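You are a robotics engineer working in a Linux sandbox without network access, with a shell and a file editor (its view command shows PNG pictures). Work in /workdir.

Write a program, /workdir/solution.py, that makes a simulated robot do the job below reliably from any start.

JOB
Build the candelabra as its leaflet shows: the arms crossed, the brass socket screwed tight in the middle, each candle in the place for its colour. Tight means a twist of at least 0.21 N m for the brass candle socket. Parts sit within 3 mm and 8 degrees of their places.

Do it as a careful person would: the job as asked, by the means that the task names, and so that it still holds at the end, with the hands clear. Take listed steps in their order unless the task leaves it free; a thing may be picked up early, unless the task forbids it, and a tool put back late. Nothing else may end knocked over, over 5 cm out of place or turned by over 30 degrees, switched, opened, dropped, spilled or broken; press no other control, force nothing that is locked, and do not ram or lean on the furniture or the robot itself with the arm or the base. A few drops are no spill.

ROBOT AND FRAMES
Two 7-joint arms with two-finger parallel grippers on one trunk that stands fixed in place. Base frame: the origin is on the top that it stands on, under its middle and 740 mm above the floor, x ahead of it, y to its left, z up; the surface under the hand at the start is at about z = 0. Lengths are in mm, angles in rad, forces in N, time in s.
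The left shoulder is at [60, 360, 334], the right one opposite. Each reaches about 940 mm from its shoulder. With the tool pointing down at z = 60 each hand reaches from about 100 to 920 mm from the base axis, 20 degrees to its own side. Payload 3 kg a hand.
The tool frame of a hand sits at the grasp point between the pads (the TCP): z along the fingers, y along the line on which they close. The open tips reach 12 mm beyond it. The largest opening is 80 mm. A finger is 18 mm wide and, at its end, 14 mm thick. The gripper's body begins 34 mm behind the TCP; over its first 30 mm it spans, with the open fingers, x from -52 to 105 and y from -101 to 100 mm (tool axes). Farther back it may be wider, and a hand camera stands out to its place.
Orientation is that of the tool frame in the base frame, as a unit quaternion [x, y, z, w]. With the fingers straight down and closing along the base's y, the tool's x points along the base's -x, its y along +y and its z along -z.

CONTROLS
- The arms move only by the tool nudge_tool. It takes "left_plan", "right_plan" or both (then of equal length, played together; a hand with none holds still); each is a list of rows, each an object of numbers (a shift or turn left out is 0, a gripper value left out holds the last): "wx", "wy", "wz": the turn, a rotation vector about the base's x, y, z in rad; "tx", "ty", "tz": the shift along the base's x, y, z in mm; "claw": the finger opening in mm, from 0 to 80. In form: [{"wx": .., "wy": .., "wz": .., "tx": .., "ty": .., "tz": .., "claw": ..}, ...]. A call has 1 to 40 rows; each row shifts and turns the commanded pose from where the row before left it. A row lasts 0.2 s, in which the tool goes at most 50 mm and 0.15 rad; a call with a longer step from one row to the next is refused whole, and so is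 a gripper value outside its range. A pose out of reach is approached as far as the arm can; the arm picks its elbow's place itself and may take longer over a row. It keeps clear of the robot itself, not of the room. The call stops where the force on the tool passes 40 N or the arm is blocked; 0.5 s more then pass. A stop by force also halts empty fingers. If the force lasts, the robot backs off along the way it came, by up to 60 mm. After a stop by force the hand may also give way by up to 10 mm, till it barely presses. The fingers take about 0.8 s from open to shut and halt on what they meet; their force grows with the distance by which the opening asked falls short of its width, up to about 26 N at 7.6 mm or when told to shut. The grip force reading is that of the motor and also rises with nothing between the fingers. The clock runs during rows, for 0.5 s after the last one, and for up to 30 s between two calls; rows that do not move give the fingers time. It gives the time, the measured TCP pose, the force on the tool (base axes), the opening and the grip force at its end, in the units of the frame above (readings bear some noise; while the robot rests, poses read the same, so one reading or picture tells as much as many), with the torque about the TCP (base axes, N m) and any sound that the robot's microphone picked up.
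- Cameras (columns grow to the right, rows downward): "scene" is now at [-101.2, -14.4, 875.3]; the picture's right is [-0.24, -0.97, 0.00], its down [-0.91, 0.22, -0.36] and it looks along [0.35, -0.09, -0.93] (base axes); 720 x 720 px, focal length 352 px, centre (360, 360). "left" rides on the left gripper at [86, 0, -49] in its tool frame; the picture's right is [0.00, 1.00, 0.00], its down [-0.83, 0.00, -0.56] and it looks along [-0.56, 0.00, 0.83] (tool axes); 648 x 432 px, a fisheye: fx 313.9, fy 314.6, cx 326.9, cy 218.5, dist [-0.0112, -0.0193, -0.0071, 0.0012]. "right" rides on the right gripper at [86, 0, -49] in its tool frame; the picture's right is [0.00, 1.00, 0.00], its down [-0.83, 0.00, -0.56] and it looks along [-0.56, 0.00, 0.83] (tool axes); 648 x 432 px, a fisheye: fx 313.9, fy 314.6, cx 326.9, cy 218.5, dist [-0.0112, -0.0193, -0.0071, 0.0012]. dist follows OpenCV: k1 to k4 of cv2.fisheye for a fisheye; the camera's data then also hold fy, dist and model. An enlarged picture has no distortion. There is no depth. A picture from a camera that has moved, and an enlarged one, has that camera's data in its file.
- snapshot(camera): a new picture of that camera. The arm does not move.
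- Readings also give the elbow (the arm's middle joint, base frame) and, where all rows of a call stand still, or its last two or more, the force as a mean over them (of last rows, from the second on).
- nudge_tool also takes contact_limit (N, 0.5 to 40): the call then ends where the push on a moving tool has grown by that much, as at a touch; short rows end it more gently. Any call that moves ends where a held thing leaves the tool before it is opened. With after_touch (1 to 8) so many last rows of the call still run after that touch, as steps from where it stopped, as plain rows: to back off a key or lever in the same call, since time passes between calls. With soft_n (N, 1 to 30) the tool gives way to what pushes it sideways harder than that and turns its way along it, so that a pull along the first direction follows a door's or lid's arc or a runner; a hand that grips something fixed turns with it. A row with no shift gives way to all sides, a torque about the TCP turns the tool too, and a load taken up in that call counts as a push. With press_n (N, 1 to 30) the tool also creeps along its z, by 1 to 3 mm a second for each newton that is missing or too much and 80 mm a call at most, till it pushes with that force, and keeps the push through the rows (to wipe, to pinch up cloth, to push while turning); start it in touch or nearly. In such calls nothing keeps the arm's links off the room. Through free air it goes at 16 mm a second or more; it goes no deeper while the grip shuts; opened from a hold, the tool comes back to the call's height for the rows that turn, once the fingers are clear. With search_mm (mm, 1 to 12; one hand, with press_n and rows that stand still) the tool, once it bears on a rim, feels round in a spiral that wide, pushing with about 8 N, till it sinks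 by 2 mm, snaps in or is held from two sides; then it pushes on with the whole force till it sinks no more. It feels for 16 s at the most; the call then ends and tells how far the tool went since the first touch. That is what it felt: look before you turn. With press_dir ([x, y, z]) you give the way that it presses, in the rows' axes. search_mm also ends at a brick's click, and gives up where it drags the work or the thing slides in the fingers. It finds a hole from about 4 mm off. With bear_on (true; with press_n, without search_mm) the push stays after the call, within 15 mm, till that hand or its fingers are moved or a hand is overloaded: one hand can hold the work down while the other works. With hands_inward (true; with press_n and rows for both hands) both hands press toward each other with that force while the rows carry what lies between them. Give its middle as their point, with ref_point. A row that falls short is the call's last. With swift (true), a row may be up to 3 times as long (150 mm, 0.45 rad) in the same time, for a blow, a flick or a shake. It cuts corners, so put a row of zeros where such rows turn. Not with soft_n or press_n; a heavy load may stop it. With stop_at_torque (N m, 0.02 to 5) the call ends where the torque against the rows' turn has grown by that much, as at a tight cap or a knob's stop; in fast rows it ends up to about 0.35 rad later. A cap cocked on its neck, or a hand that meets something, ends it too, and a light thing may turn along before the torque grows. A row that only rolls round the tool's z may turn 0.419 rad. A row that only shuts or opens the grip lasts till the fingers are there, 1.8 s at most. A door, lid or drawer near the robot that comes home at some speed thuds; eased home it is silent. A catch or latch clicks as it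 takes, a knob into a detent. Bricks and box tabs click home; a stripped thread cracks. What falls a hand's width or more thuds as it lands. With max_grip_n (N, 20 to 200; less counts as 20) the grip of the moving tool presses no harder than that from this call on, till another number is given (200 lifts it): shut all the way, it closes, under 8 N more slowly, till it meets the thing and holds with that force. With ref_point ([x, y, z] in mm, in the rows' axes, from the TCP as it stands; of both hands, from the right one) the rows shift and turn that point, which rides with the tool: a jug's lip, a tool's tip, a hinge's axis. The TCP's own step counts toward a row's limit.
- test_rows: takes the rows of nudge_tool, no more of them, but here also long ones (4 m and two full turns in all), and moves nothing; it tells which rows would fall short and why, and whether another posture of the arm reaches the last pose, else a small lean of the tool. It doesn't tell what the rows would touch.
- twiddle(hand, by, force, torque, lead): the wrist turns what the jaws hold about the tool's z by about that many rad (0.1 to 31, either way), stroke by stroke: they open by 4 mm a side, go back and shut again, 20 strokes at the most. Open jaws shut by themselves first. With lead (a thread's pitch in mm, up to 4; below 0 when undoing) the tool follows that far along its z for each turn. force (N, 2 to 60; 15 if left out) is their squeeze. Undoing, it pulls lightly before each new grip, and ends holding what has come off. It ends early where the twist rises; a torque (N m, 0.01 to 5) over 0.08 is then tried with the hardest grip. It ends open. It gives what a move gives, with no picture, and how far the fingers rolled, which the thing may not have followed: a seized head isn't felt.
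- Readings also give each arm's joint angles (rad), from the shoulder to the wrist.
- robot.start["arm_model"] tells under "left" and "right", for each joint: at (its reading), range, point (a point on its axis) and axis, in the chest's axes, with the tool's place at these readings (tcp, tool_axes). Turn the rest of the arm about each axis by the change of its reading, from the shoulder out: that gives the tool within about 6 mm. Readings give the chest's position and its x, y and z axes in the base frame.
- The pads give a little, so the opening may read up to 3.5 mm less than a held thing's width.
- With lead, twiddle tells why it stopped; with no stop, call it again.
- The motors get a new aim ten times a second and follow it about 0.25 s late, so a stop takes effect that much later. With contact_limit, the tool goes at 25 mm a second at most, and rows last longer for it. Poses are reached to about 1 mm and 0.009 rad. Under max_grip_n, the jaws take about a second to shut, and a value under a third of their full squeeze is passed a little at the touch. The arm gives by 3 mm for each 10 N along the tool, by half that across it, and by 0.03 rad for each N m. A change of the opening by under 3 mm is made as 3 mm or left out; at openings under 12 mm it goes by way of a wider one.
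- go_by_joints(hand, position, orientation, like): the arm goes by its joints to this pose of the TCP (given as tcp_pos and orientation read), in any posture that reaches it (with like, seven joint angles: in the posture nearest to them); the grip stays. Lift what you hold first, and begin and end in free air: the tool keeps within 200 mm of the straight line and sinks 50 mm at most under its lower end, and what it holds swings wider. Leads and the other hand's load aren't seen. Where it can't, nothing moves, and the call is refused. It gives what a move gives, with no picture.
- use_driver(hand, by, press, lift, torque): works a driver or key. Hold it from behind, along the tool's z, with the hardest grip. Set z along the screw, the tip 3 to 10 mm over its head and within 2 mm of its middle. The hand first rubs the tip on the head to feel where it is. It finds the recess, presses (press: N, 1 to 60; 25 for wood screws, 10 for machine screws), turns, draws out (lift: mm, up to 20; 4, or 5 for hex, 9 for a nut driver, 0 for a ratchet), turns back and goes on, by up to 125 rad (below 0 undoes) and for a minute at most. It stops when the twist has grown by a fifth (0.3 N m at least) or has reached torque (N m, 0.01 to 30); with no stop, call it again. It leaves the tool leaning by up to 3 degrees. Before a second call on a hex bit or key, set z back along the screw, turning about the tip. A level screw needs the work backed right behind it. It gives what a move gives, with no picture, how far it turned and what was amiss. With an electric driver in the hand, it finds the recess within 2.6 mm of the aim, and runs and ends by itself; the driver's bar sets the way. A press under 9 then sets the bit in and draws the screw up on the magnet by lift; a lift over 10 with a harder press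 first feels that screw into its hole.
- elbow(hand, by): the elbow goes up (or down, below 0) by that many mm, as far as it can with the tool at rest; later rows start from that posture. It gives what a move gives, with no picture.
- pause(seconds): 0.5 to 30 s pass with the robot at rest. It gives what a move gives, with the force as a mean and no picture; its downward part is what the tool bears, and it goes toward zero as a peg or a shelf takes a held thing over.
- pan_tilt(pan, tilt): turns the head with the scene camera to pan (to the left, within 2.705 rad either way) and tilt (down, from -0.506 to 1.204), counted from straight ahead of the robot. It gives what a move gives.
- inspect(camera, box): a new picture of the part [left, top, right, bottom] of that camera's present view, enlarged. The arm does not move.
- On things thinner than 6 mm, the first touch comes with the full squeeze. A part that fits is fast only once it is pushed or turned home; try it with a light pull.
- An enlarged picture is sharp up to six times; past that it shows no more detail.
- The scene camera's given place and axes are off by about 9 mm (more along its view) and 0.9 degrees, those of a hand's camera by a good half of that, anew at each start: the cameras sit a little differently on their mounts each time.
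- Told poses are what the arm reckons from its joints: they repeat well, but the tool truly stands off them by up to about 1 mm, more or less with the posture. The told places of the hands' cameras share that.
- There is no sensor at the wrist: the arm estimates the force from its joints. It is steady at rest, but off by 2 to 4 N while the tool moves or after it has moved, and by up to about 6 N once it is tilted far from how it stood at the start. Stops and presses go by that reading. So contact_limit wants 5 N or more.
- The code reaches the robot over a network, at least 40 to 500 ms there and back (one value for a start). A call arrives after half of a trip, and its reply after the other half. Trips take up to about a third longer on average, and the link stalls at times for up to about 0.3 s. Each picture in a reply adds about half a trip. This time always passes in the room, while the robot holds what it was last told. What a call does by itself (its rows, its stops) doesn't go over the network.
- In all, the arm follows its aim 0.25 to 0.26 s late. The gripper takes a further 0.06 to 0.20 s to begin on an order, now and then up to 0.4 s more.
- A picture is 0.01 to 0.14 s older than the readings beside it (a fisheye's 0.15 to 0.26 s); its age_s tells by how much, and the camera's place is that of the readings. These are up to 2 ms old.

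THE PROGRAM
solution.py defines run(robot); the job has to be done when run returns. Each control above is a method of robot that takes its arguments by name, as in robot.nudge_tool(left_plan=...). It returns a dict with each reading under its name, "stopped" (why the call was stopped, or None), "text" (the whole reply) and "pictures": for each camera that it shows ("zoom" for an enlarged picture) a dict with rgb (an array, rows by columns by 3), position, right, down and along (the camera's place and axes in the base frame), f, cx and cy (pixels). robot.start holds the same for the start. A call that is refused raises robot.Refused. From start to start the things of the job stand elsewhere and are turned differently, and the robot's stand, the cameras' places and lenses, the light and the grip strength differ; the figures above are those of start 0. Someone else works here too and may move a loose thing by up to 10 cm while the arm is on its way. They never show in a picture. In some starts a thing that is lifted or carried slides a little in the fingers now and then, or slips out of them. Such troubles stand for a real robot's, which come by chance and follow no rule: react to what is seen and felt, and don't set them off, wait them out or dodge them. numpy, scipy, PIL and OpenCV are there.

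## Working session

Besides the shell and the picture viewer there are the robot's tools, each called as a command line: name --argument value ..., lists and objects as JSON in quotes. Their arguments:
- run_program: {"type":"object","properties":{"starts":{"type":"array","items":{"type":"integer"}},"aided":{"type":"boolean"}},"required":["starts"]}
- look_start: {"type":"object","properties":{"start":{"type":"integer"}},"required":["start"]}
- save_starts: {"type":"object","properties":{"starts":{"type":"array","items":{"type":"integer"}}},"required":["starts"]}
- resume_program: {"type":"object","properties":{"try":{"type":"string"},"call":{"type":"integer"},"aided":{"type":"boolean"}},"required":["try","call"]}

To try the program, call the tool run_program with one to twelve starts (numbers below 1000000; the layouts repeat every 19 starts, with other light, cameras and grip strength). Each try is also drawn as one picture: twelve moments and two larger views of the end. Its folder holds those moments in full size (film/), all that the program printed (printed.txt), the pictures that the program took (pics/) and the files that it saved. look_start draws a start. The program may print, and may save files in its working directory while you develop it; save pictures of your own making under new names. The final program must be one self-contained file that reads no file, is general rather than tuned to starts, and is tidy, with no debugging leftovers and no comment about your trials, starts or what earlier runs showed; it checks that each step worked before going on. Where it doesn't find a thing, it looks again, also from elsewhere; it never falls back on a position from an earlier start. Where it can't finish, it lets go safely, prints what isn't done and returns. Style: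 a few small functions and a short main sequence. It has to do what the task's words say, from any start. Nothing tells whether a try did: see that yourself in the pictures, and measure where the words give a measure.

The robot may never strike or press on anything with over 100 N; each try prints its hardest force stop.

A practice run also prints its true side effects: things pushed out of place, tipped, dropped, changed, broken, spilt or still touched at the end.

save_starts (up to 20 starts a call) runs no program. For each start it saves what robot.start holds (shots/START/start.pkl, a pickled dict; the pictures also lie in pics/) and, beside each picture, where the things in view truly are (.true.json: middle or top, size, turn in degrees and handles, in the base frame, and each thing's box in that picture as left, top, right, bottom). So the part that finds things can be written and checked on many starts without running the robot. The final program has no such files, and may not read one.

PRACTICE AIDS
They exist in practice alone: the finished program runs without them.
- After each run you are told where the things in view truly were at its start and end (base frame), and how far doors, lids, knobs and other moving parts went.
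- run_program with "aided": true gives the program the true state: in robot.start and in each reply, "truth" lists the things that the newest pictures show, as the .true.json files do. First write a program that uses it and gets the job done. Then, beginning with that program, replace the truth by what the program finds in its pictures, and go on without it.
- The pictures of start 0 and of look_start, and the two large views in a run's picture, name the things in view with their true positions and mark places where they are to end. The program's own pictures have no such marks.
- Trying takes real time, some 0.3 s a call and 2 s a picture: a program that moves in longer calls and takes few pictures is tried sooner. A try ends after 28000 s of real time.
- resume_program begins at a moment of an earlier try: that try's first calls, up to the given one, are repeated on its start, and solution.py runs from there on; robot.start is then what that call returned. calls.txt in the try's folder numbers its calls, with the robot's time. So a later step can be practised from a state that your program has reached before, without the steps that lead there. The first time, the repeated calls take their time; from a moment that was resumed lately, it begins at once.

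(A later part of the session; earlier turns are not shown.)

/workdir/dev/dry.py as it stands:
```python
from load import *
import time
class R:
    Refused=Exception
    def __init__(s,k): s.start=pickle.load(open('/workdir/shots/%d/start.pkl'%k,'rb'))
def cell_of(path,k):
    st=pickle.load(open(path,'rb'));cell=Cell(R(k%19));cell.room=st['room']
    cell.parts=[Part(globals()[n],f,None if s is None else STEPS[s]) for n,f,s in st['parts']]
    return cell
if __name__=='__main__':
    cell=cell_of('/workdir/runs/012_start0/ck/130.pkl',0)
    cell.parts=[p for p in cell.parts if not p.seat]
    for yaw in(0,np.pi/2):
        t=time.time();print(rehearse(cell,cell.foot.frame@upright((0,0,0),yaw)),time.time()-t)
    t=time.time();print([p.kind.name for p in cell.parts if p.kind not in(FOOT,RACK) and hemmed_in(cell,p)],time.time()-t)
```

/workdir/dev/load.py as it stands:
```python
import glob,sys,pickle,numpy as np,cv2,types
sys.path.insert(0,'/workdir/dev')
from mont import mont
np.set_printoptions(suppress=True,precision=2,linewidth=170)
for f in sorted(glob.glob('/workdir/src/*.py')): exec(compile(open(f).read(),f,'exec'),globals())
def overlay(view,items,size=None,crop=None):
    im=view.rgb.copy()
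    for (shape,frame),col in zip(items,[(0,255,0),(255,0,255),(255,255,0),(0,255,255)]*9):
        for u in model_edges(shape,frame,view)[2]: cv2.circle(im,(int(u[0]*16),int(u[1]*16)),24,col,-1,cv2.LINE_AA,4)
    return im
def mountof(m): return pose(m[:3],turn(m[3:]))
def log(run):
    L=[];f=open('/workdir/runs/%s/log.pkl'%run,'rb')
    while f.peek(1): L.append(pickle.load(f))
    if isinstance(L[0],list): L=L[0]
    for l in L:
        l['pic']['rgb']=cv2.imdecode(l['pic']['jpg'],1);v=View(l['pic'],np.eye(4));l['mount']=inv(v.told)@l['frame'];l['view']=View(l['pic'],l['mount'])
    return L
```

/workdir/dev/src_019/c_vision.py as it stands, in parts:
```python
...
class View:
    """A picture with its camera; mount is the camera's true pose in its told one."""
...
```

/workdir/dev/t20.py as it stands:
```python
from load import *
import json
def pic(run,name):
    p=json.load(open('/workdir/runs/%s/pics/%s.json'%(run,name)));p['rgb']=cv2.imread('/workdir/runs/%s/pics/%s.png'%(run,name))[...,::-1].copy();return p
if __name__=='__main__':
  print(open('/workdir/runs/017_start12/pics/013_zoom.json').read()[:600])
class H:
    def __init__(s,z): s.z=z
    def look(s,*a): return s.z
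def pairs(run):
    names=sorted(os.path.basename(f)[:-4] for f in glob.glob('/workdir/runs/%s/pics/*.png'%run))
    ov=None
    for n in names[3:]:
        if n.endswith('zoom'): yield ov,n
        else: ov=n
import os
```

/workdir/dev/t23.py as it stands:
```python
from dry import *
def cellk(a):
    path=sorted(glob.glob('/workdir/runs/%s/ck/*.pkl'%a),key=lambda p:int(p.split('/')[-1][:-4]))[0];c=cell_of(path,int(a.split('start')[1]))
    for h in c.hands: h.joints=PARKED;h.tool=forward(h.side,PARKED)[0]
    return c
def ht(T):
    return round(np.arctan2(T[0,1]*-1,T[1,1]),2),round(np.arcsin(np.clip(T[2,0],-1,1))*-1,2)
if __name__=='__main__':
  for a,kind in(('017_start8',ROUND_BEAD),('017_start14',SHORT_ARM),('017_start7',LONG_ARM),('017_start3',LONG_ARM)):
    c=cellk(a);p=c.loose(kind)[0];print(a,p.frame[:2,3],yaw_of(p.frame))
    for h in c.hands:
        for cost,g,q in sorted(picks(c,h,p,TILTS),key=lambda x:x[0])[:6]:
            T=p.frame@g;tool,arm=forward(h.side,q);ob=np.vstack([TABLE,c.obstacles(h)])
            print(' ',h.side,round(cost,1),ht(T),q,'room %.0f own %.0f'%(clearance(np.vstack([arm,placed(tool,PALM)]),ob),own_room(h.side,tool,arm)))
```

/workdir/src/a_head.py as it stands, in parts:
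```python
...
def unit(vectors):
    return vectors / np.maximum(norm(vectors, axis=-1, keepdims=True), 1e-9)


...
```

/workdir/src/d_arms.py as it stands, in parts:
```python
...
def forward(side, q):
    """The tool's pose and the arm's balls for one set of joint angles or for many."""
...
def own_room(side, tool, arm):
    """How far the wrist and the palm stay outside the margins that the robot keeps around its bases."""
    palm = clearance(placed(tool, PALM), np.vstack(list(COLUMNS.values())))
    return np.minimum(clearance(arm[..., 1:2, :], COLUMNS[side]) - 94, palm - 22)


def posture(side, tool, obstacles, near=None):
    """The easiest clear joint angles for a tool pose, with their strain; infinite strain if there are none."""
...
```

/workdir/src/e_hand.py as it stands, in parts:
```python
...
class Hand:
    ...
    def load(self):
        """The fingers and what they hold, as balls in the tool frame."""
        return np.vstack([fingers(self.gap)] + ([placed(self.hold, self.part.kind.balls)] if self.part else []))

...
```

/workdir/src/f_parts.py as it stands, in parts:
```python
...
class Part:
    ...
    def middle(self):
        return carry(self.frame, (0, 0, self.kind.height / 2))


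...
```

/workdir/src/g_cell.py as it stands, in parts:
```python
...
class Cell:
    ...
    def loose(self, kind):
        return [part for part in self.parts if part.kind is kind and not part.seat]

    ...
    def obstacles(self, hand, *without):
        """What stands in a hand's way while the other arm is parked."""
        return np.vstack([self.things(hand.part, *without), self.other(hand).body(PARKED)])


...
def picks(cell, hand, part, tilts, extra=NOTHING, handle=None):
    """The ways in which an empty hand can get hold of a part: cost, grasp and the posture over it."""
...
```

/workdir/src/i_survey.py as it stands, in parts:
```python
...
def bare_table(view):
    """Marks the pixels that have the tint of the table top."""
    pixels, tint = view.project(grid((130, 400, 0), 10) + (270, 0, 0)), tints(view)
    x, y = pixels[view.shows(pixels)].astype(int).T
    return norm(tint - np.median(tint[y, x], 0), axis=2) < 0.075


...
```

View /workdir/dev/a.png

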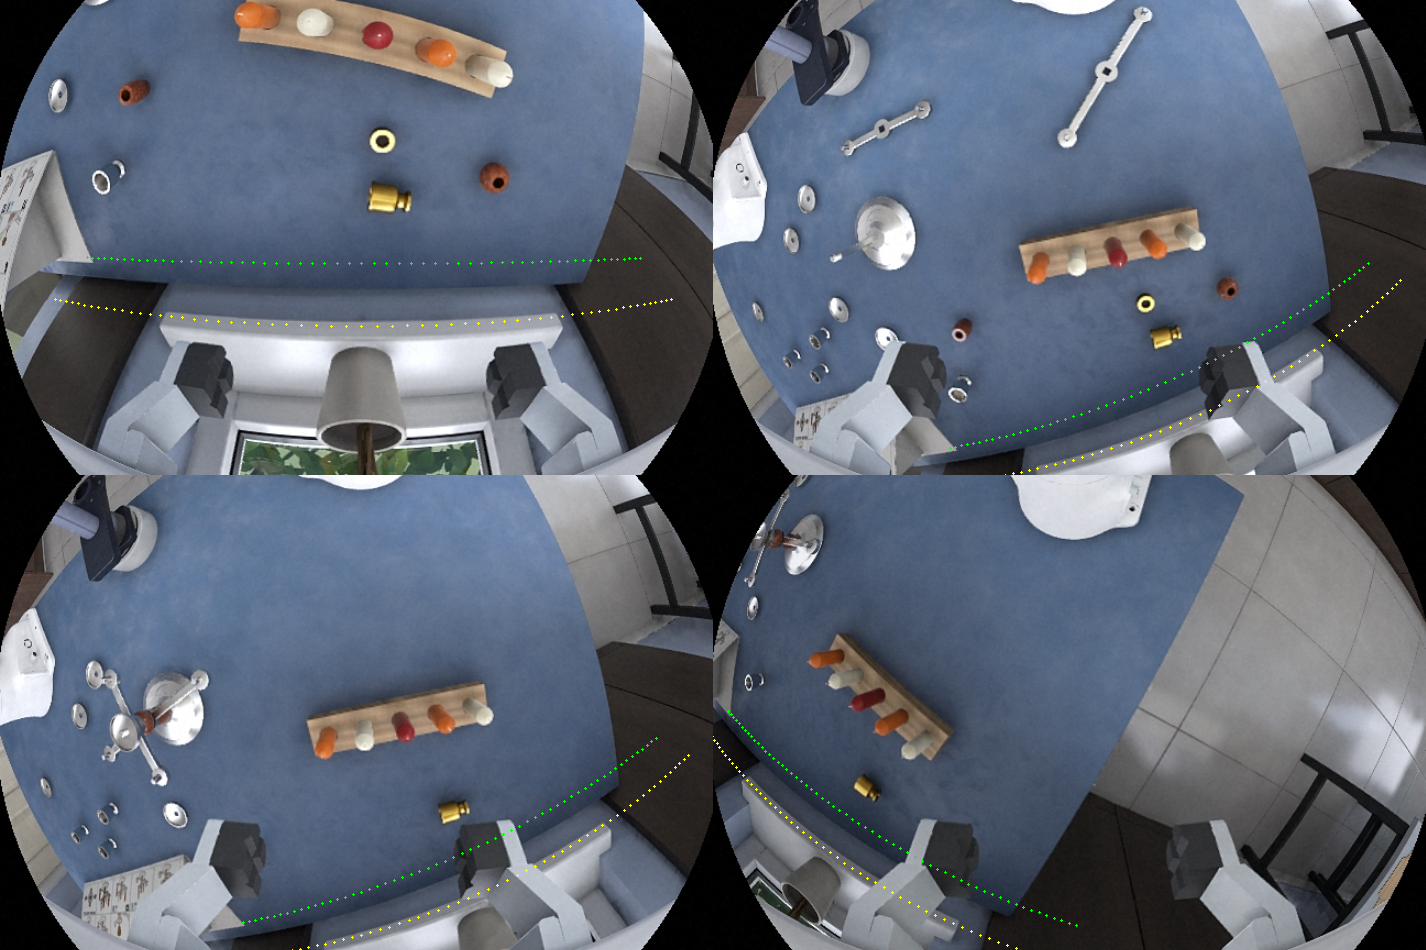

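```bash
cd /workdir/dev; python - <<'E'
from t20 import *
names=sorted((int(os.path.basename(f).split('_')[0]),os.path.basename(f)[:-4]) for f in glob.glob('/workdir/runs/021_start41/pics/*.png'))
for k,n in names:
    if k>600 and not n.endswith('zoom'):
        p=json.load(open('/workdir/runs/021_start41/pics/%s.json'%n));print(n,np.round(p['position']),end='; ')
E
```

```text
761_right [ 298. -248.  446.]; 765_right [ 229. -447.  446.]; 770_right [ 128. -230.  446.]; 777_left [297. 248. 446.]; 781_left [230. 448. 446.]; 785_left [127. 230. 445.]; 794_right [ 311. -130.  446.]; 798_right [ 330. -386.  446.]; 802_right [  67. -128.  446.]; 810_left [395. 313. 446.]; 835_right [ 398. -312.  446.]; 839_right [ 239. -566.  446.]; 844_right [ 246. -221.  446.]; 852_left [311. 130. 446.]; 856_left [331. 387. 446.]; 860_left [ 67. 128. 446.]; 867_right [ 298. -248.  446.]; 870_right [ 229. -448.  447.]; 874_right [ 128. -229.  446.]; 882_left [297. 247. 446.]; 903_left [396. 314. 446.]; 907_left [238. 566. 445.]; 911_left [245. 222. 446.]; 918_right [ 310. -130.  446.]; 921_right [ 330. -385.  447.]; 924_right [  67. -128.  446.]; 931_left [311. 131. 445.]; 934_left [331. 387. 446.]; 937_left [ 67. 128. 446.]; 945_right [ 398. -312.  446.]; 968_left [297. 248. 446.]; 973_left [229. 448. 445.]; 978_left [127. 230. 446.]; 987_right [ 298. -248.  446.]; 993_right [ 230. -448.  446.]; 996_right [ 128. -229.  446.]; 1003_left [395. 314. 446.]; 1006_left [237. 566. 445.]; 1009_left [245. 223. 446.]; 1016_right [ 310. -130.  446.]; 1037_right [ 397. -312.  447.]; 1040_right [ 239. -566.  446.]; 1046_right [ 247. -220.  447.]; 1052_left [311. 131. 445.]; 1055_left [331. 387. 446.]; 1058_left [ 66. 128. 446.]; 1065_right [ 298. -248.  446.]; 1068_right [ 230. -448.  446.]; 1072_right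 [ 129. -229.  447.]; 1079_left [297. 248. 446.]; 1100_left [396. 313. 446.]; 1103_left [238. 566. 446.]; 1106_left [244. 222. 446.]; 1113_right [ 310. -130.  446.]; 1116_right [ 330. -386.  446.]; 1119_right [  66. -129.  446.]; 1126_left [311. 130. 446.]; 1129_left [331. 388. 446.]; 1132_left [ 67. 129. 446.]; 1138_right [ 397. -312.  446.]; 1162_left [298. 248. 445.]; 1165_left [230. 448. 446.]; 1168_left [127. 230. 445.]; 1176_right [ 298. -248.  446.]; 1179_right [ 230. -447.  446.]; 1182_right [ 128. -230.  446.]; 1188_left [396. 313. 446.]; 1191_left [237. 566. 446.]; 1194_left [244. 223. 446.]; 1201_right [ 310. -130.  446.]; 1223_right [ 397. -312.  446.]; 1228_right [ 239. -565.  446.]; 1235_right [ 247. -220.  446.]; 1241_left [310. 131. 446.]; 1244_left [331. 387. 445.]; 1249_left [ 66. 128. 445.]; 1256_right [ 298. -248.  447.]; 1259_right [ 230. -448.  447.]; 1263_right [ 129. -230.  446.]; 1271_left [297. 248. 446.]; 1291_left [396. 313. 446.]; 1294_left [237. 566. 445.]; 1297_left [245. 223. 446.]; 1304_right [ 310. -131.  446.]; 1307_right [ 330. -385.  446.]; 1310_right [  67. -129.  446.]; 1317_left [311. 131. 446.]; 1320_left [331. 387. 445.]; 1323_left [ 67. 128. 446.]; 1330_right [ 397. -312.  446.]; 
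```

```bash
cd /workdir/dev; python - <<'E'
from t20 import *
ims=[]
for n in ('761_right','835_right'):
    p=pic('021_start41',n)
    v=View(p,np.eye(4));ims+= [v.rgb,np.dstack([(~bare_table(v)).astype(np.uint8)*255]*3)]
cv2.imwrite('a.png',np.vstack([np.hstack(ims[i:i+2]) for i in range(0,len(ims),2)])[...,::-1])
E
```

```text
(no output)
```

View /workdir/dev/a.png

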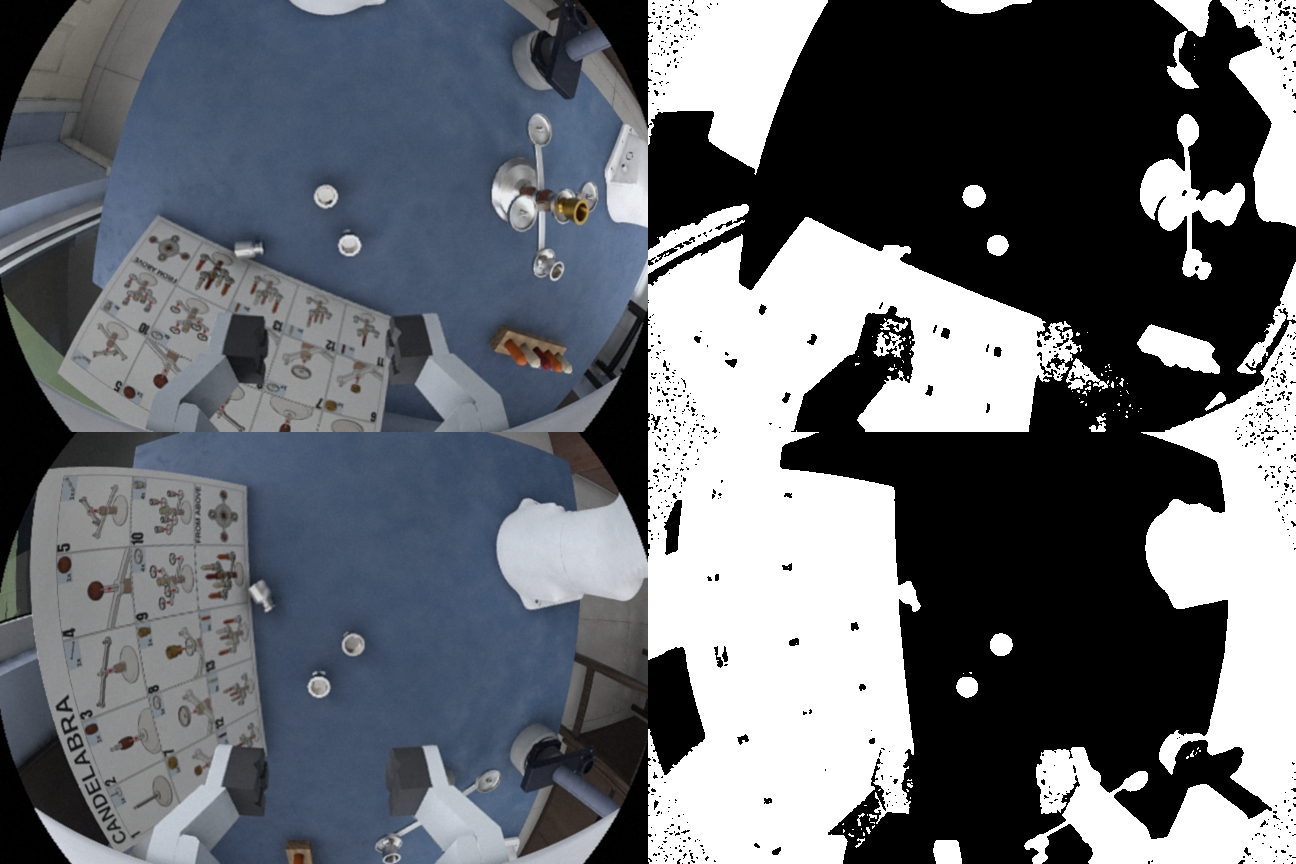

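```bash
cd /workdir/runs; for d in 01[2-9]_* 02*_*; do [ -f $d/log.txt ] && grep -E "left the tool" $d/log.txt | sed 's/ T \[[^]]*\]//; s/F \[[^]]*\]//; s/  */ /g; s/the held thing left.*//' | cut -c1-130 | sed "s/^/$d /"; done; grep -c "slipped out" 02*/log.txt | tr '\n' ' '
```

```text
012_start0  141 191.7| nudge l rows=4 by=[ 0. 0. 45. 0. 0. 0.] -> [253.6, 0.6, 58.7] gap 0.0 18.7 STOPPED stopped in row 4 (left hand): 
013_start0  141 191.7| nudge l rows=4 by=[ 0. 0. 45. 0. 0. 0.] -> [253.2, 0.2, 59.3] gap 0.0 18.2 STOPPED stopped in row 4 (left hand): 
017_start1  269 322.6| nudge l rows=14 by=[ 397.79 -133.2 25.59 0.14 -0.05 -0.58] -> [308.0, 702.1, 151.0] gap 0.0 19.8 STOPPED stopped in ro
017_start1  574 759.0| nudge l rows=4 by=[ 0. 0. 45. 0. 0. 0.] -> [340.4, -98.1, 73.3] gap 0.0 22.4 STOPPED stopped in row 4 (left hand): 
017_start1 1214 1511.7| nudge r rows=4 by=[ 0. 0. 45. 0. 0. 0.] -> [231.7, 1.0, 73.7] gap 0.0 22.8 STOPPED stopped in row 4 (right hand): 
017_start4  625 847.0| nudge r rows=5 by=[ 0.62 -1.7 -46.68 0. -0. -0. ] -> [557.1, -177.5, 131.2] gap 12.9 0.1 STOPPED stopped in row 5 (rig
019_start21  122 191.8| nudge l rows=4 by=[ 0. 0. 45. 0. 0. 0.] -> [178.3, 452.2, 60.3] gap 0.0 21.1 STOPPED stopped in row 4 (left hand): 
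019_start21  330 547.9| go_by l position=[362.35, 15.7, 223.0] -> [481.5, 73.3, 165.6] gap 0.0 21.5 q [ 0.46 0.14 0.13 2.4 -0.02 0.55 0.9 ] ST
019_start22  322 348.5| nudge l contact_limit=14 rows=25 by=[ 0. 0. -60.5 0. 0. 0. ] -> [220.5, 59.5, 133.5] gap 7.3 33.4 STOPPED stopped in r
019_start22  343 381.7| go_by l position=[370.72, 794.5, 584.69] -> [445.2, 713.9, 559.9] gap 0.0 26.4 q [-0.72 -0.51 -0.02 2.35 -0. 0.45 -0.0
021_start40  310 505.2| nudge r rows=4 by=[ 0. 0. 45. 0. 0. 0.] -> [219.1, 165.3, 59.0] gap 0.0 22.6 STOPPED stopped in row 4 (right hand): 
021_start40 1001 1674.8| nudge l rows=4 by=[ 0. 0. 45. 0. 0. 0.] -> [441.3, 251.5, 118.6] gap 0.0 22.5 STOPPED stopped in row 4 (left hand): 
021_start40 1184 1973.4| nudge l rows=4 by=[ 0. 0. 45. 0. 0. 0.] -> [569.7, 257.5, 114.5] gap 0.0 23.0 STOPPED stopped in row 4 (left hand): 
021_start41  368 602.3| go_by l position=[612.26, 360.0, 357.48] -> [609.8, 376.1, 339.9] gap 0.0 31.7 q [-0.27 0.01 0.24 2.04 -0. 1.1 -0.04] 
021_start41  686 1200.2| nudge r rows=4 by=[ 0. 0. 45. 0. 0. 0.] -> [460.2, -251.6, 74.0] gap 0.0 29.3 STOPPED stopped in row 4 (right hand): 
021_start42  306 424.9| nudge l rows=4 by=[ 0. 0. 45. 0. 0. 0.] -> [392.9, 303.3, 57.9] gap 0.0 18.5 STOPPED stopped in row 4 (left hand): 
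021_start43  610 1025.1| go_by l position=[319.57, 0.65, 125.04] -> [306.4, -1.3, 114.6] gap 0.0 16.5 q [ 0.95 0.11 0.02 2.61 0.02 0.42 -0.88]
021_start43  767 1258.8| go_by l position=[338.54, 21.23, 140.04] -> [339.4, 21.0, 141.1] gap 0.0 16.7 q [ 0.85 0.04 0.03 2.6 0. 0.49 -0.69] S
021_start43  816 1338.8| nudge r rows=4 by=[ 0. 0. 45. 0. 0. 0.] -> [328.4, 25.0, 61.8] gap 0.0 16.4 STOPPED stopped in row 4 (right hand): 
021_start44  371 520.5| go_by l position=[552.59, 333.96, 125.45] -> [464.3, 333.4, 59.1] gap 0.0 21.6 q [ 0.07 0.23 0. 2.69 0.02 0.22 -1.52] 
021_start44  627 938.3| go_by r position=[409.77, -206.04, 127.88] -> [395.5, -278.2, 94.6] gap 5.2 0.0 q [-0.19 0.03 0.61 2.83 1.52 0.1 0.36]
021_start45  154 218.1| nudge r rows=4 by=[ 0. 0. 45. 0. 0. 0.] -> [242.0, 330.5, 61.6] gap 0.0 16.1 STOPPED stopped in row 4 (right hand): 
021_start47  356 444.4| nudge l rows=4 by=[ 0. 0. 45. 0. 0. 0.] -> [509.6, 240.8, 73.2] gap 0.0 19.0 STOPPED stopped in row 4 (left hand): 
021_start38/log.txt:0 021_start39/log.txt:0 021_start40/log.txt:3 021_start41/log.txt:2 021_start42/log.txt:1 021_start43/log.txt:3 021_start44/log.txt:2 021_start45/log.txt:1 021_start46/log.txt:0 021_start47/log.txt:1 021_start48/log.txt:0 021_start49/log.txt:0 
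```

```bash
cd /workdir/dev; for k in 40 43; do echo == $k; grep -E "PRINT|DRAG|TOPPLE|FILL|SET_ASIDE|TAKE" ../runs/021_start$k/log.txt | sed 's/  */ /g' | awk '$1+0>=600' | cut -c1-130; done
```

```text
== 40
 616 1079.5| FILL 9 drip pan
 620 1079.5| TAKE right drip pan cost 2.9 at [159.73 0.62] -> [350.2 82.91 107.9 ]
 641 1114.0| FILL 10 drip pan
 645 1114.0| TAKE right drip pan cost 4.7 at [ 75.7 -179.91] -> [374.24 -47.25 107.9 ]
 679 1168.4| FILL 11 silver socket
 685 1174.7| TAKE left silver socket cost 1.1 at [ 296.54 -170.52] -> [462.47 38.94 75.9 ]
 708 1231.2| FILL 12 silver socket
 712 1231.2| TAKE left silver socket cost 0.6 at [ 278.06 -250.69] -> [271.09 4.12 75.9 ]
 724 1253.6| PRINT Setback: the place for the silver socket is not where it was
 728 1258.4| SET_ASIDE silver socket [ 279.1 -250.16 -0.1 ] yaw 0.000 lean 0.000
 730 1258.4| TAKE left silver socket cost 0.2 at [ 279.1 -250.16] -> [ 330. -220. 0.]
 735 1268.9| FILL 12 silver socket
 767 1317.9| TAKE left silver socket cost 1.1 at [ 328.74 -221.53] -> [268.81 20.83 75.9 ]
 788 1351.8| FILL 13 silver socket
 792 1351.8| TAKE left silver socket cost 2.8 at [ 290.34 -304.56] -> [366.37 97.61 110.9 ]
 815 1388.2| FILL 14 silver socket
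 821 1393.9| TAKE right silver socket cost 5.2 at [ 350. -400.] -> [368.34 -39.12 110.9 ]
 844 1430.5| FILL 15 red candle
 848 1430.5| TAKE right red candle cost 1.5 at [439.25 251.1 ] -> [367.31 28.71 140.9 ]
 853 1440.4| PRINT Setback: the red candle is not where it was
 862 1450.8| FILL 15 red candle
 885 1482.5| TAKE left red candle cost 1.8 at [439.36 251.26] -> [366.42 28.29 140.9 ]
 888 1494.0| PRINT Setback: the red candle is not where it was
 897 1505.5| FILL 15 red candle
 935 1561.7| TAKE left red candle cost 1.9 at [439.33 251.41] -> [367.3 29.94 140.9 ]
 938 1572.5| PRINT Setback: the red candle is not where it was
 947 1583.6| FILL 15 red candle
 958 1602.2| TAKE right red candle cost 1.9 at [441.95 248.45] -> [368.57 28.68 140.9 ]
 963 1614.6| PRINT Setback: the red candle is not where it was
 972 1624.6| FILL 15 red candle
 994 1656.9| TAKE left red candle cost 3.1 at [439.16 251.3 ] -> [366.73 28.39 140.9 ]
1002 1676.2| PRINT Setback: the red candle slipped out of the fingers
1012 1686.0| FILL 15 red candle
1045 1739.5| TAKE left red candle cost 3.3 at [438.52 251.77] -> [367.07 30.21 140.9 ]
1049 1751.3| PRINT Setback: the red candle is not where it was
1058 1762.0| FILL 15 red candle
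1067 1770.5| TAKE left red candle cost 3.5 at [439.48 250.89] -> [368.43 28.68 140.9 ]
1070 1781.3| PRINT Setback: the red candle is not where it was
1079 1792.4| FILL 15 red candle
1090 1809.1| TAKE right red candle cost 3.7 at [438.53 251.39] -> [368.14 29.87 140.9 ]
1095 1822.4| PRINT Setback: the red candle is not where it was
1104 1832.0| FILL 15 red candle
1149 1913.2| SET_ASIDE red candle [438.77 251.68 4.69] yaw 1.690 lean 0.000
1155 1923.5| TAKE right red candle cost 4.7 at [438.77 251.68] -> [570. 260. 0.]
1177 1960.1| TAKE left red candle cost 0.7 at [570. 260.] -> [367.29 28.43 140.9 ]
1185 1975.0| PRINT Setback: the red candle slipped out of the fingers
1195 1986.4| FILL 15 red candle
1241 2054.4| TAKE left red candle cost 0.3 at [569.78 256.67] -> [368.78 28.76 140.9 ]
1245 2064.6| PRINT Setback: the red candle is not where it was
1254 2074.4| FILL 15 red candle
1310 2174.0| PRINT Setback: the red candle is not in its place
1319 2184.4| FILL 15 red candle
== 43
 600 1005.1| TAKE left drip pan cost 1.9 at [230. 0.] -> [ 242.48 -217.93 107.9 ]
 611 1026.8| PRINT Setback: the drip pan slipped out of the fingers
 620 1036.3| FILL 9 drip pan
 628 1043.5| TAKE left drip pan cost 1.3 at [286.19 -5.02] -> [ 242.89 -217.86 107.9 ]
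 648 1077.4| FILL 10 drip pan
 656 1088.6| TAKE right drip pan cost 2.6 at [250. 100.] -> [ 378.93 -229.33 107.9 ]
 676 1121.8| FILL 11 silver socket
 682 1128.0| TAKE left silver socket cost 1.1 at [450. 340.] -> [ 320.34 -123.92 75.9 ]
 702 1159.6| FILL 12 silver socket
 706 1159.6| TAKE left silver socket cost 3.2 at [ 437.89 -283.14] -> [ 296.83 -322.34 75.9 ]
 730 1194.7| FILL 13 silver socket
 730 1194.7| SET_ASIDE silver socket [ 346.06 -565.68 0. ] yaw -0.000 lean 0.000
 737 1205.8| TAKE right silver socket cost 1.5 at [ 346.06 -565.68] -> [250. 20. 0.]
 757 1239.1| TAKE left silver socket cost 1.3 at [250. 20.] -> [ 241.94 -216.7 110.9 ]
 768 1260.2| PRINT Setback: the silver socket slipped out of the fingers
 777 1269.4| FILL 13 silver socket
 781 1276.8| SET_ASIDE silver socket [353.46 3.08 13.75] yaw 1.259 lean 1.571
 785 1276.8| TAKE left silver socket cost 2.5 at [353.46 3.08] -> [310.96 46.13 13.75]
 798 1306.3| SET_ASIDE silver socket [310.96 46.13 13.75] yaw 0.736 lean 1.571
 805 1314.4| TAKE right silver socket cost 4.0 at [310.96 46.13] -> [310. 40. 0.]
 817 1340.2| PRINT Setback: the silver socket slipped out of the fingers
 831 1361.5| FILL 13 silver socket
 861 1407.2| SET_ASIDE silver socket [312.13 32.99 13.75] yaw 0.709 lean 1.571
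 863 1407.2| TAKE right silver socket cost 7.7 at [312.13 32.99] -> [310. 40. 0.]
 886 1445.5| TAKE left silver socket cost 2.6 at [310. 40.] -> [ 241.66 -218.33 110.9 ]
 908 1483.2| FILL 14 silver socket
 915 1491.6| TAKE right silver socket cost 3.3 at [ 465.2 -369.85] -> [ 378.13 -231.5 110.9 ]
 934 1519.4| FILL 15 red candle
 940 1525.0| TAKE left red candle cost 1.6 at [464.24 109.67] -> [ 309.25 -224.54 140.9 ]
 945 1534.8| PRINT Setback: the red candle is not where it was
 954 1545.2| FILL 15 red candle
 998 1612.5| TAKE left red candle cost 1.4 at [464.33 108.83] -> [ 310.74 -223.28 140.9 ]
1001 1622.3| PRINT Setback: the red candle is not where it was
1010 1633.8| FILL 15 red candle
1019 1641.9| TAKE left red candle cost 1.9 at [462.82 108.94] -> [ 310.12 -223.47 140.9 ]
1022 1652.6| PRINT Setback: the red candle is not where it was
1031 1665.8| FILL 15 red candle
1046 1684.2| TAKE left red candle cost 2.4 at [464.59 108.59] -> [ 310.67 -223.92 140.9 ]
1049 1695.0| PRINT Setback: the red candle is not where it was
1058 1707.7| FILL 15 red candle
1100 1775.9| TAKE left red candle cost 2.6 at [464.3 108.63] -> [ 310.58 -223.55 140.9 ]
1106 1791.0| PRINT Setback: the red candle is not where it was
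1116 1802.3| FILL 15 red candle
1125 1809.7| TAKE left red candle cost 2.7 at [462.51 108.73] -> [ 310.03 -223.75 140.9 ]
1128 1820.0| PRINT Setback: the red candle is not where it was
1137 1830.9| FILL 15 red candle
1152 1848.8| TAKE left red candle cost 3.0 at [464.1 108.47] -> [ 310.89 -223.99 140.9 ]
1155 1859.2| PRINT Setback: the red candle is not where it was
1164 1869.1| FILL 15 red candle
1206 1935.0| TAKE left red candle cost 3.0 at [464.64 108.88] -> [ 310.64 -223.22 140.9 ]
1209 1944.1| PRINT Setback: the red candle is not where it was
1218 1955.5| FILL 15 red candle
1223 1962.7| SET_ASIDE red candle [462.69 108.9 4.83] yaw 1.712 lean 0.000
1227 1962.7| TAKE left red candle cost 4.3 at [462.69 108.9 ] -> [330. 80. 0.]
1230 1974.8| PRINT Setback: the red candle is not where it was
1239 1985.6| FILL 15 red candle
1250 2003.6| SET_ASIDE red candle [464.23 108.66 5.02] yaw 1.712 lean 0.000
1252 2003.6| TAKE left red candle cost 4.1 at [464.23 108.66] -> [330. 80. 0.]
1255 2012.9| PRINT Setback: the red candle is not where it was
1264 2021.9| FILL 15 red candle
1301 2087.1| SET_ASIDE red candle [464.76 108.49 4.33] yaw 1.713 lean 0.000
1307 2097.0| TAKE right red candle cost 4.5 at [464.76 108.49] -> [330. 80. 0.]
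1312 2107.7| PRINT Setback: the red candle is not where it was
1325 2128.7| FILL 15 red candle
1330 2136.1| SET_ASIDE red candle [462.91 109. 4.71] yaw 1.712 lean 0.000
1336 2146.5| TAKE right red candle cost 4.6 at [462.91 109. ] -> [330. 80. 0.]
1341 2157.1| PRINT Setback: the red candle is not where it was
1341 2157.1| PRINT Not done (gave up after twelve tries): red candle, cream candle, cream candle, orange candle, orange candle
```

```bash
cd /workdir/dev; grep blob ../runs/021_start40/log.txt | awk '$1+0>=1185' | cut -c1-170; ./w 021_start40 1240 1246 170;  ./w 021_start40 712 735 170; python - <<'E'
from t20 import *
names=sorted((int(os.path.basename(f).split('_')[0]),os.path.basename(f)[:-4]) for f in glob.glob('/workdir/runs/021_start40/pics/*.png'))
L=[n for k,n in names if not n.endswith('zoom')][-12:]
for n in L: print(n,np.round(pic('021_start40',n)['position']),end='; ')
ims=[pic('021_start40',n)['rgb'] for n in L if 'left' in n][-4:]
cv2.imwrite('a.png',np.vstack([np.hstack(ims[i:i+2]) for i in range(0,len(ims),2)])[...,::-1])
E
```

```text
1199 1994.6|    blob [438.33 248.78] [0.39 0.33 0.27] ('rack', '[440.25 250.3    0.  ] yaw 1.690 lean 0.000', '0.70')
1200 1994.6|    blob [583.03 253.41] [0.5  0.22 0.28] None
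1226 2035.7|    blob [  3.57 -25.43] [0.34 0.33 0.33] None
1237 2054.4|    blob [587.41 246.79] [0.54 0.21 0.25] ('red candle', '[569.78 256.67   0.  ] yaw -0.000 lean 0.000', '0.70')
1258 2082.3|    blob [441.88 249.78] [0.39 0.33 0.28] ('rack', '[439.92 251.24   0.  ] yaw 1.689 lean 0.000', '0.74')
1267 2096.7|    blob [ 1.08 10.77] [0.32 0.33 0.34] None
1268 2096.7|    blob [-7.64 -5.12] [0.32 0.33 0.35] None
1278 2119.9|    blob [  42.78 -417.4 ] [0.33 0.33 0.34] None
1282 2125.5|    blob [ 10.17 -10.41] [0.33 0.33 0.33] None
1288 2138.2|    blob [584.58 253.75] [0.5  0.23 0.28] None
1241 TAKE left red candle cost 0.3 at [569.78 256.67] -> [368.78 28.76 140.9]
1242 l claw=37.0 -> [329.7 451.4 370.2] F [-0.2 -2.5 -0.9] gap 37.0 0.0 
1243 go_by l [569.78 256.67 120.0] -> [569.3 257.1 120.0] F [-0.7 -3.1 -1.5] gap 37.0 0.0 q [0.15 0.28 0.05 2.33 -0.02 0.54 0.47] 
1245 fit locate ORANGE [570.87 257.99 -0.27] moved [1.09 1.32 -0.27] seen 0.37
1245 PRINT Setback: the red candle is not where it was
1245 RECOVER 
1245 CHECKPOINT 1245 recover
712 TAKE left silver socket cost 0.6 at [278.06 -250.69] -> [271.09 4.12 75.9]
713 l claw=43.5 -> [468.4 39.6 144.5] F [-0.6 -0.9 -2.1] gap 43.1 0.1 
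714 go_by l [468.17 38.93 195.02] -> [468.5 38.8 195.4] F [0.4 0.5 -1.8] gap 43.1 0.0 q [0.6 0.12 0.07 2.31 -0.01 0.72 -2.03] 
715 go_by l [278.06 -250.69 79.0] -> [277.9 -250.9 79.0] F [0.0 -0.5 -0.5] gap 43.1 0.2 q [1.21 0.65 0.02 1.82 -0.02 0.67 -0.07] 
717 fit locate SILVER_SOCKET [279.1 -250.16 -0.1] moved [1.05 0.53 -0.1] seen 0.71
718 l by=[1.05 0.53 -28.1] -> [279.4 -250.8 51.2] F [1.9 -1.3 -0.6] gap 43.1 0.1 
719 l cl=10 by=[0. 0. -22.] -> [279.1 -250.5 28.8] F [1.2 -0.8 -0.1] gap 43.1 0.1 
720 l claw=0.0 -> [279.0 -250.5 28.5] F [1.2 -1.0 0.1] gap 26.0 29.0 
721 l by=[0. 0. 45.] -> [278.5 -249.6 73.4] F [1.1 -1.4 -1.9] gap 26.0 29.3 
722 go_by l [271.09 4.12 192.9] -> [270.7 4.1 192.8] F [1.4 -0.5 -2.5] gap 26.0 29.3 q [1.16 -0.16 -0.13 2.66 -0.04 0.64 0.72] 
724 fit measure_peg peg [264.92 2.08 72.8] yaw 0.176 moved [-6.17 -2.04 -0.1] seen 0.11
724 PRINT Setback: the place for the silver socket is not where it was
724 RECOVER 
724 CHECKPOINT 724 recover
726 go_by l [337.52 58.09 370.11] -> [337.8 57.8 370.1] F [-0.2 -2.0 -1.6] gap 26.0 29.5 q [1.03 -0.23 -0.19 2.17 -0.03 1.54 0.04] 
728 fit fit_foot peg [368.41 29.7 -1.06] yaw 0.225 lean 0.006 moved [-1.14 8.1 -1.06] seen 0.36
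728 SET_ASIDE silver socket [279.1 -250.16 -0.1]
730 TAKE left silver socket cost 0.2 at [279.1 -250.16] -> [330. -220. 0.]
731 go_by l [329.99 -220.36 78.6] -> [329.5 -220.7 78.4] F [0.5 -0.5 -0.7] gap 26.0 29.3 q [1.13 0.63 0.01 1.86 -0.01 0.65 0.09] 
732 l by=[0. 0. -38.] -> [330.4 -221.2 40.7] F [-1.2 0.4 -1.7] gap 26.0 28.3 
733 l cl=8 by=[0. 0. -13.] -> [330.1 -221.1 28.6] F [-1.7 -0.2 1.3] gap 26.0 28.9 
734 l claw=39.5 -> [330.1 -220.9 27.6] F [-1.5 -0.8 -0.8] gap 39.1 0.1 
735 l by=[0. 0. 51.] -> [329.6 -220.6 78.9] F [-0.7 -2.1 -2.7] gap 39.1 0.0 
735 FILL 12 silver socket
1329_left [299. 248. 446.]; 1334_left [230. 448. 446.]; 1338_left [129. 230. 447.]; 1347_right [ 297. -248.  446.]; 1350_right [ 230. -448.  446.]; 1354_right [ 127. -230.  446.]; 1360_left [398. 312. 446.]; 1365_left [239. 566. 446.]; 1368_left [246. 220. 446.]; 1375_right [ 312. -130.  446.]; 1395_right [ 395. -312.  446.]; 1398_right [ 238. -565.  446.]; 
```

View /workdir/dev/a.png

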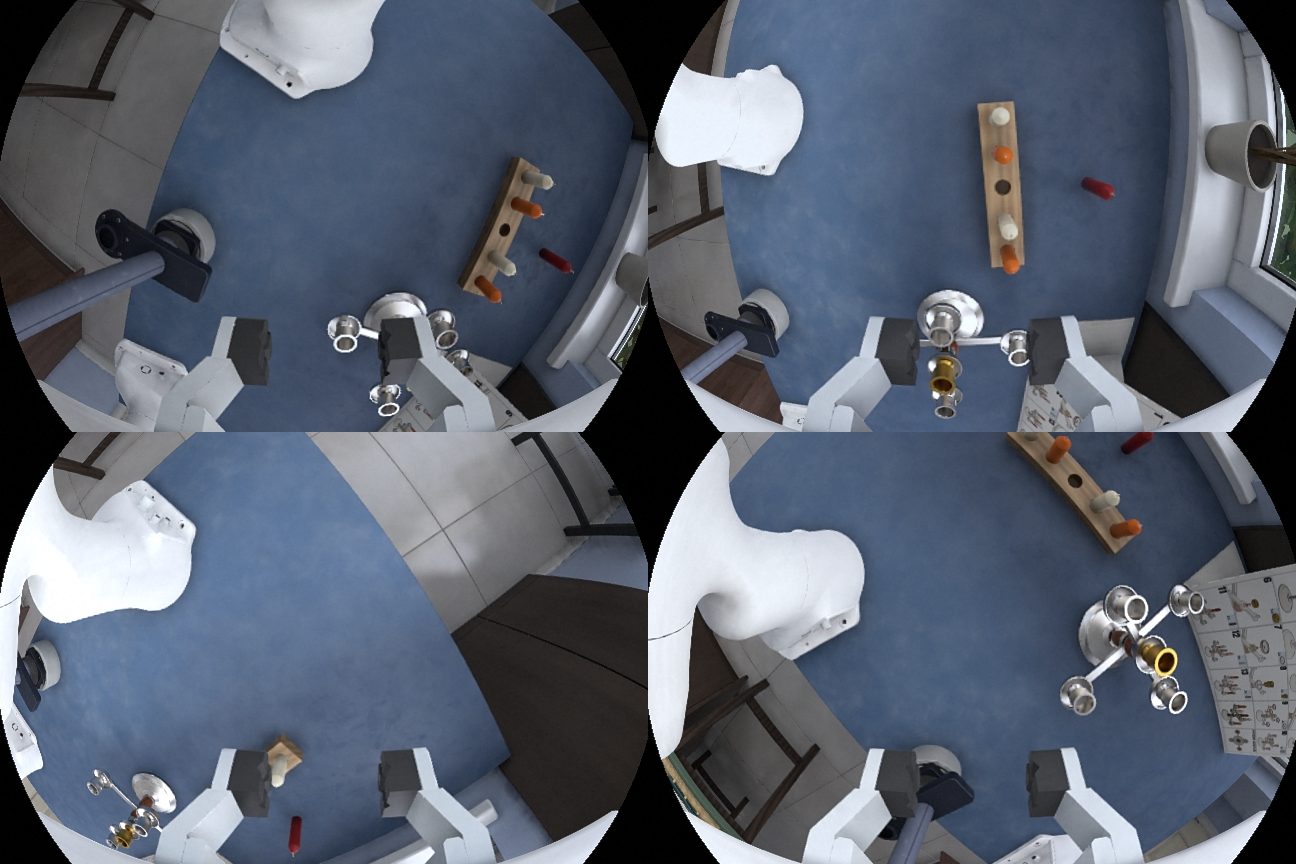

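```bash
cd /workdir/dev; ./s 021_start48 | head -30; cat > t34.py <<'E'
from t23 import *
c=cellk('021_start48')
for p in c.loose(PAN):
    if norm(p.frame[:2,3]-(92,-465))<15:
        for h in c.hands:
            for cost,g,q in sorted(picks(c,h,p,TILTS),key=lambda x:x[0])[:6]:
                T=p.frame@g;low=posture(h.side,T,np.vstack([TABLE,c.obstacles(h,p)]))[0];tool,arm=forward(h.side,low)
                print('pick',h.side,round(cost,1),ht(T),low,'own %.0f'%own_room(h.side,tool,arm))
            outward = unit(min(((p.middle() - hand.shoulder) * (1, 1, 0) for hand in c.hands), key=norm))
            for cost,g,q in sorted(picks(c,h,p,TILTS,handle=p.middle()+9.2*outward),key=lambda x:x[0])[:6]:
                T=p.frame@g;low=posture(h.side,T,np.vstack([TABLE,c.obstacles(h,p)]))[0];tool,arm=forward(h.side,low)
                print('drag',h.side,round(cost,1),ht(T),low,'own %.0f'%own_room(h.side,tool,arm))
E
python t34.py
```

```text
72 FILL 0 long bead
123 rehearse [196 -193 0] yaw -0.628 inf
123 rehearse [196 -193 0] yaw 0.943 inf
123 rehearse [270 -140 0] yaw 0.000 1.29
128 TAKE left foot 0 at [196 -193] -> [270 -140 0]
146 rehearse [270 -139 0] yaw -0.275 1.61
146 rehearse [270 -139 0] yaw 1.296 2.33
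152 TAKE right drip pan 6 at [387 -585] -> [330 -360 44]
156 !! the drip pan is not where it was
164 FILL 0 long bead
177 TAKE right drip pan 10 at [92 -466] -> [330 -340 0]
182 !! the fingers did not get around the drip pan
192 FILL 0 long bead
202 TAKE right drip pan 1 at [406 -173] -> [390 -380 0]
220 TAKE left drip pan 3 at [380 -287] -> [546 296 23]
226 !! the drip pan is not where it was
235 FILL 0 long bead
291 TAKE right drip pan 9 at [387 -585] -> [330 400 44]
295 !! the drip pan is not where it was
303 FILL 0 long bead
360 TAKE right drip pan 13 at [387 -585] -> [330 400 44]
363 !! the drip pan is not where it was
371 FILL 0 long bead
408 TAKE right drip pan 7 at [392 -382] -> [330 -340 44]
411 !! the drip pan is not where it was
419 FILL 0 long bead
433 !! the drip pan is not where it was
441 FILL 0 long bead
466 TAKE right drip pan 13 at [92 -466] -> [190 80 0]
470 !! the fingers did not get around the drip pan
pick right 7.7 (np.float64(-1.31), np.float64(-0.9)) [-1.33  0.34  0.03  2.92  0.    0.79  0.01] own -7
pick right 7.7 (np.float64(-1.57), np.float64(-0.9)) [-1.41  0.34 -0.    2.92  0.18  0.78 -0.03] own -7
pick right 7.7 (np.float64(-1.05), np.float64(-0.9)) [-1.15  0.34 -0.01  2.92 -0.12  0.78  0.01] own -7
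pick right 9.2 (np.float64(1.83), np.float64(0.5)) [-0.89  0.65 -0.52  2.7  -2.5  -0.45 -0.75] own -3
pick right 9.6 (np.float64(2.09), np.float64(0.5)) [-1.47  0.64  0.44  2.7   2.52 -0.44  0.65] own -4
pick right 10.1 (np.float64(1.57), np.float64(0.5)) [-1.14  0.63 -0.42  2.71 -2.51 -0.44 -0.63] own -4
drag right 5.5 (np.float64(-1.05), np.float64(-0.9)) [-1.16  0.34 -0.01  2.9  -0.13  0.8   0.01] own 2
drag right 5.5 (np.float64(-1.31), np.float64(-0.9)) [-1.33  0.34  0.03  2.89  0.    0.81  0.01] own 2
drag right 5.5 (np.float64(-1.57), np.float64(-0.9)) [-1.39  0.34 -0.01  2.9   0.19  0.8  -0.03] own 2
drag right 7.2 (np.float64(-0.79), np.float64(-0.9)) [-1.42  0.36  0.28  2.9  -0.47  0.85  0.17] own 3
drag right 8.0 (np.float64(-1.83), np.float64(-0.9)) [-1.18  0.36 -0.26  2.9   0.51  0.84 -0.17] own 2
drag right 8.7 (np.float64(2.36), np.float64(0.5)) [-1.24  0.62  0.35  2.69  2.51 -0.45  0.53] own 4
```

```bash
cd /workdir/dev; ./w 021_start48 177 182 260;  ./w 021_start48 466 470 260; grep -h "did not get around" ../runs/0[12]*/log.txt | wc -l; grep -l "did not get around" ../runs/0[12]*/log.txt; grep -h "out of reach" ../runs/02*/log.txt | sed 's/.*gap//' | cut -c1-250 | head
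```

```text
177 TAKE right drip pan cost 10.9 at [92.89 -466.29] -> [330. -340. 0.]
178 go_by r [304.38 -494.07 229.04] -> [304.6 -493.7 228.9] F [-1.0 1.1 -0.2] gap 62.0 0.0 q [-1.01 -0.38 0.46 2.68 0.22 1.34 -0.27] 
179 go_by r [93.5 -468.56 66.31] -> [94.2 -467.5 66.5] F [-0.4 -0.6 -1.0] gap 62.0 0.0 q [-1.4 0.09 0.1 2.98 0.01 0.97 0.01] 
181 fit locate PAN [92.17 -465.33 0.56] moved [-0.72 0.96 0.56] seen 0.82
182 r by=[-0.72 0.96 -27.44] -> [93.2 -468.0 46.2] F [-0.9 -0.1 -0.9] gap 62.0 0.1 right hand out of reach approached as far as the arm can: row 2 (row 2: the arm would meet the robot's body; short by 7.0 mm and 0.0 rad)
182 PRINT Setback: the fingers did not get around the drip pan
182 RECOVER 
182 CHECKPOINT 182 recover
466 TAKE right drip pan cost 13.6 at [92.18 -466.2] -> [190. 80. 0.]
467 go_by r [92.78 -468.47 66.31] -> [92.2 -468.1 66.2] F [-0.8 -1.0 -1.1] gap 62.3 0.1 q [-1.17 0.09 -0.12 2.98 0.03 0.97 -0.01] 
469 fit locate PAN [91.99 -465.23 0.6] moved [-0.19 0.97 0.6] seen 0.83
470 r by=[-0.19 0.97 -27.4] -> [92.7 -467.6 45.3] F [0.4 0.3 0.3] gap 62.3 0.1 right hand out of reach approached as far as the arm can: row 2 (row 2: the arm would meet the robot's body; short by 6.0 mm and 0.0 rad)
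470 PRINT Setback: the fingers did not get around the drip pan
470 RECOVER 
470 CHECKPOINT 470 recover
3
../runs/021_start48/log.txt
 62.0 0.1   left hand out of reach, approached as far as the arm can: row 7 (row 7: the arm would meet the other arm; short by 7.0 mm and 0.0 rad)
 45.0 25.1   right hand out of reach, approached as far as the arm can: row 4 (row 4: joint 5, 6 at its end (1 is at the shoulder); short by 10.0 mm and 0.052 rad)
 62.0 0.1   right hand out of reach, approached as far as the arm can: row 2 (row 2: the arm would meet the robot's body; short by 7.0 mm and 0.0 rad)
 62.3 0.1   right hand out of reach, approached as far as the arm can: row 2 (row 2: the arm would meet the robot's body; short by 6.0 mm and 0.0 rad)
 62.6 0.0   right hand out of reach, approached as far as the arm can: row 2 (row 2: the arm would meet the robot's body; short by 6.0 mm and 0.0 rad)
```

```bash
cd /workdir/dev; ls ../runs | tr '\n' ' '; for r in 017_start10 019_start29; do echo == $r; ./s $r | head -24; done; grep -l DRAG ../runs/0[12]*/log.txt | tr '\n' ' '
```

```text
002_start0 003_start0 003_start13 003_start3 003_start7 004_start0 005_start0 006_start0 007_start0 008_start0 009_start0 010_start0 011_start0 011_start1 011_start17 011_start4 012_start0 012_start5 013_start0 014_start0 015_start11 015_start16 015_start2 015_start5 015_start6 015_start9 016_start0 016_start1 016_start2 016_start3 017_start1 017_start10 017_start12 017_start14 017_start3 017_start4 017_start7 017_start8 018_start0 018_start11 019_start19 019_start21 019_start22 019_start27 019_start29 019_start32 019_start34 019_start36 019_start37 020_start0 020_start1 020_start10 020_start11 020_start2 020_start3 020_start4 020_start5 020_start6 020_start7 020_start8 020_start9 021_start38 021_start39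 021_start40 021_start41 021_start42 021_start43 021_start44 021_start45 021_start46 021_start47 021_start48 021_start49 == 017_start10
43 !! too few sights of the foot
48 !! too few sights of the foot
52 !! too few sights of the foot
56 !! too few sights of the foot
60 !! too few sights of the foot
64 !! too few sights of the foot
64 PRINT Not done (gave up after six tries): long bead, long arm, round bead, short arm, brass 
== 019_start29
28 !! the foot is not where it was
87 FILL 0 long bead
181 rehearse [195 -194 0] yaw -0.663 inf
181 rehearse [195 -194 0] yaw 0.908 inf
181 rehearse [270 -140 0] yaw 0.000 1.26
185 TAKE left foot 0 at [195 -194] -> [270 -140 0]
202 rehearse [269 -140 0] yaw -0.265 1.66
202 rehearse [269 -140 0] yaw 1.306 2.38
208 TAKE right drip pan 1 at [406 -174] -> [390 -380 0]
222 !! no way to move the drip pan
226 FILL 0 long bead
237 rehearse [269 -140 0] yaw -0.261 2.03
237 rehearse [269 -140 0] yaw 1.310 2.36
237 !! no way to move the drip pan
241 FILL 0 long bead
245 rehearse [269 -140 0] yaw -0.276 2.22
245 rehearse [269 -140 0] yaw 1.295 3.51
245 !! no way to move the drip pan
249 FILL 0 long bead
322 rehearse [269 -139 0] yaw -0.250 2.38
322 rehearse [269 -139 0] yaw 1.321 2.44
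326 TAKE right drip pan 3 at [146 -39] -> [190 80 0]
339 !! no way to move the drip pan
343 FILL 0 long bead
../runs/021_start39/log.txt ../runs/021_start41/log.txt ../runs/021_start48/log.txt ../runs/021_start49/log.txt 
```

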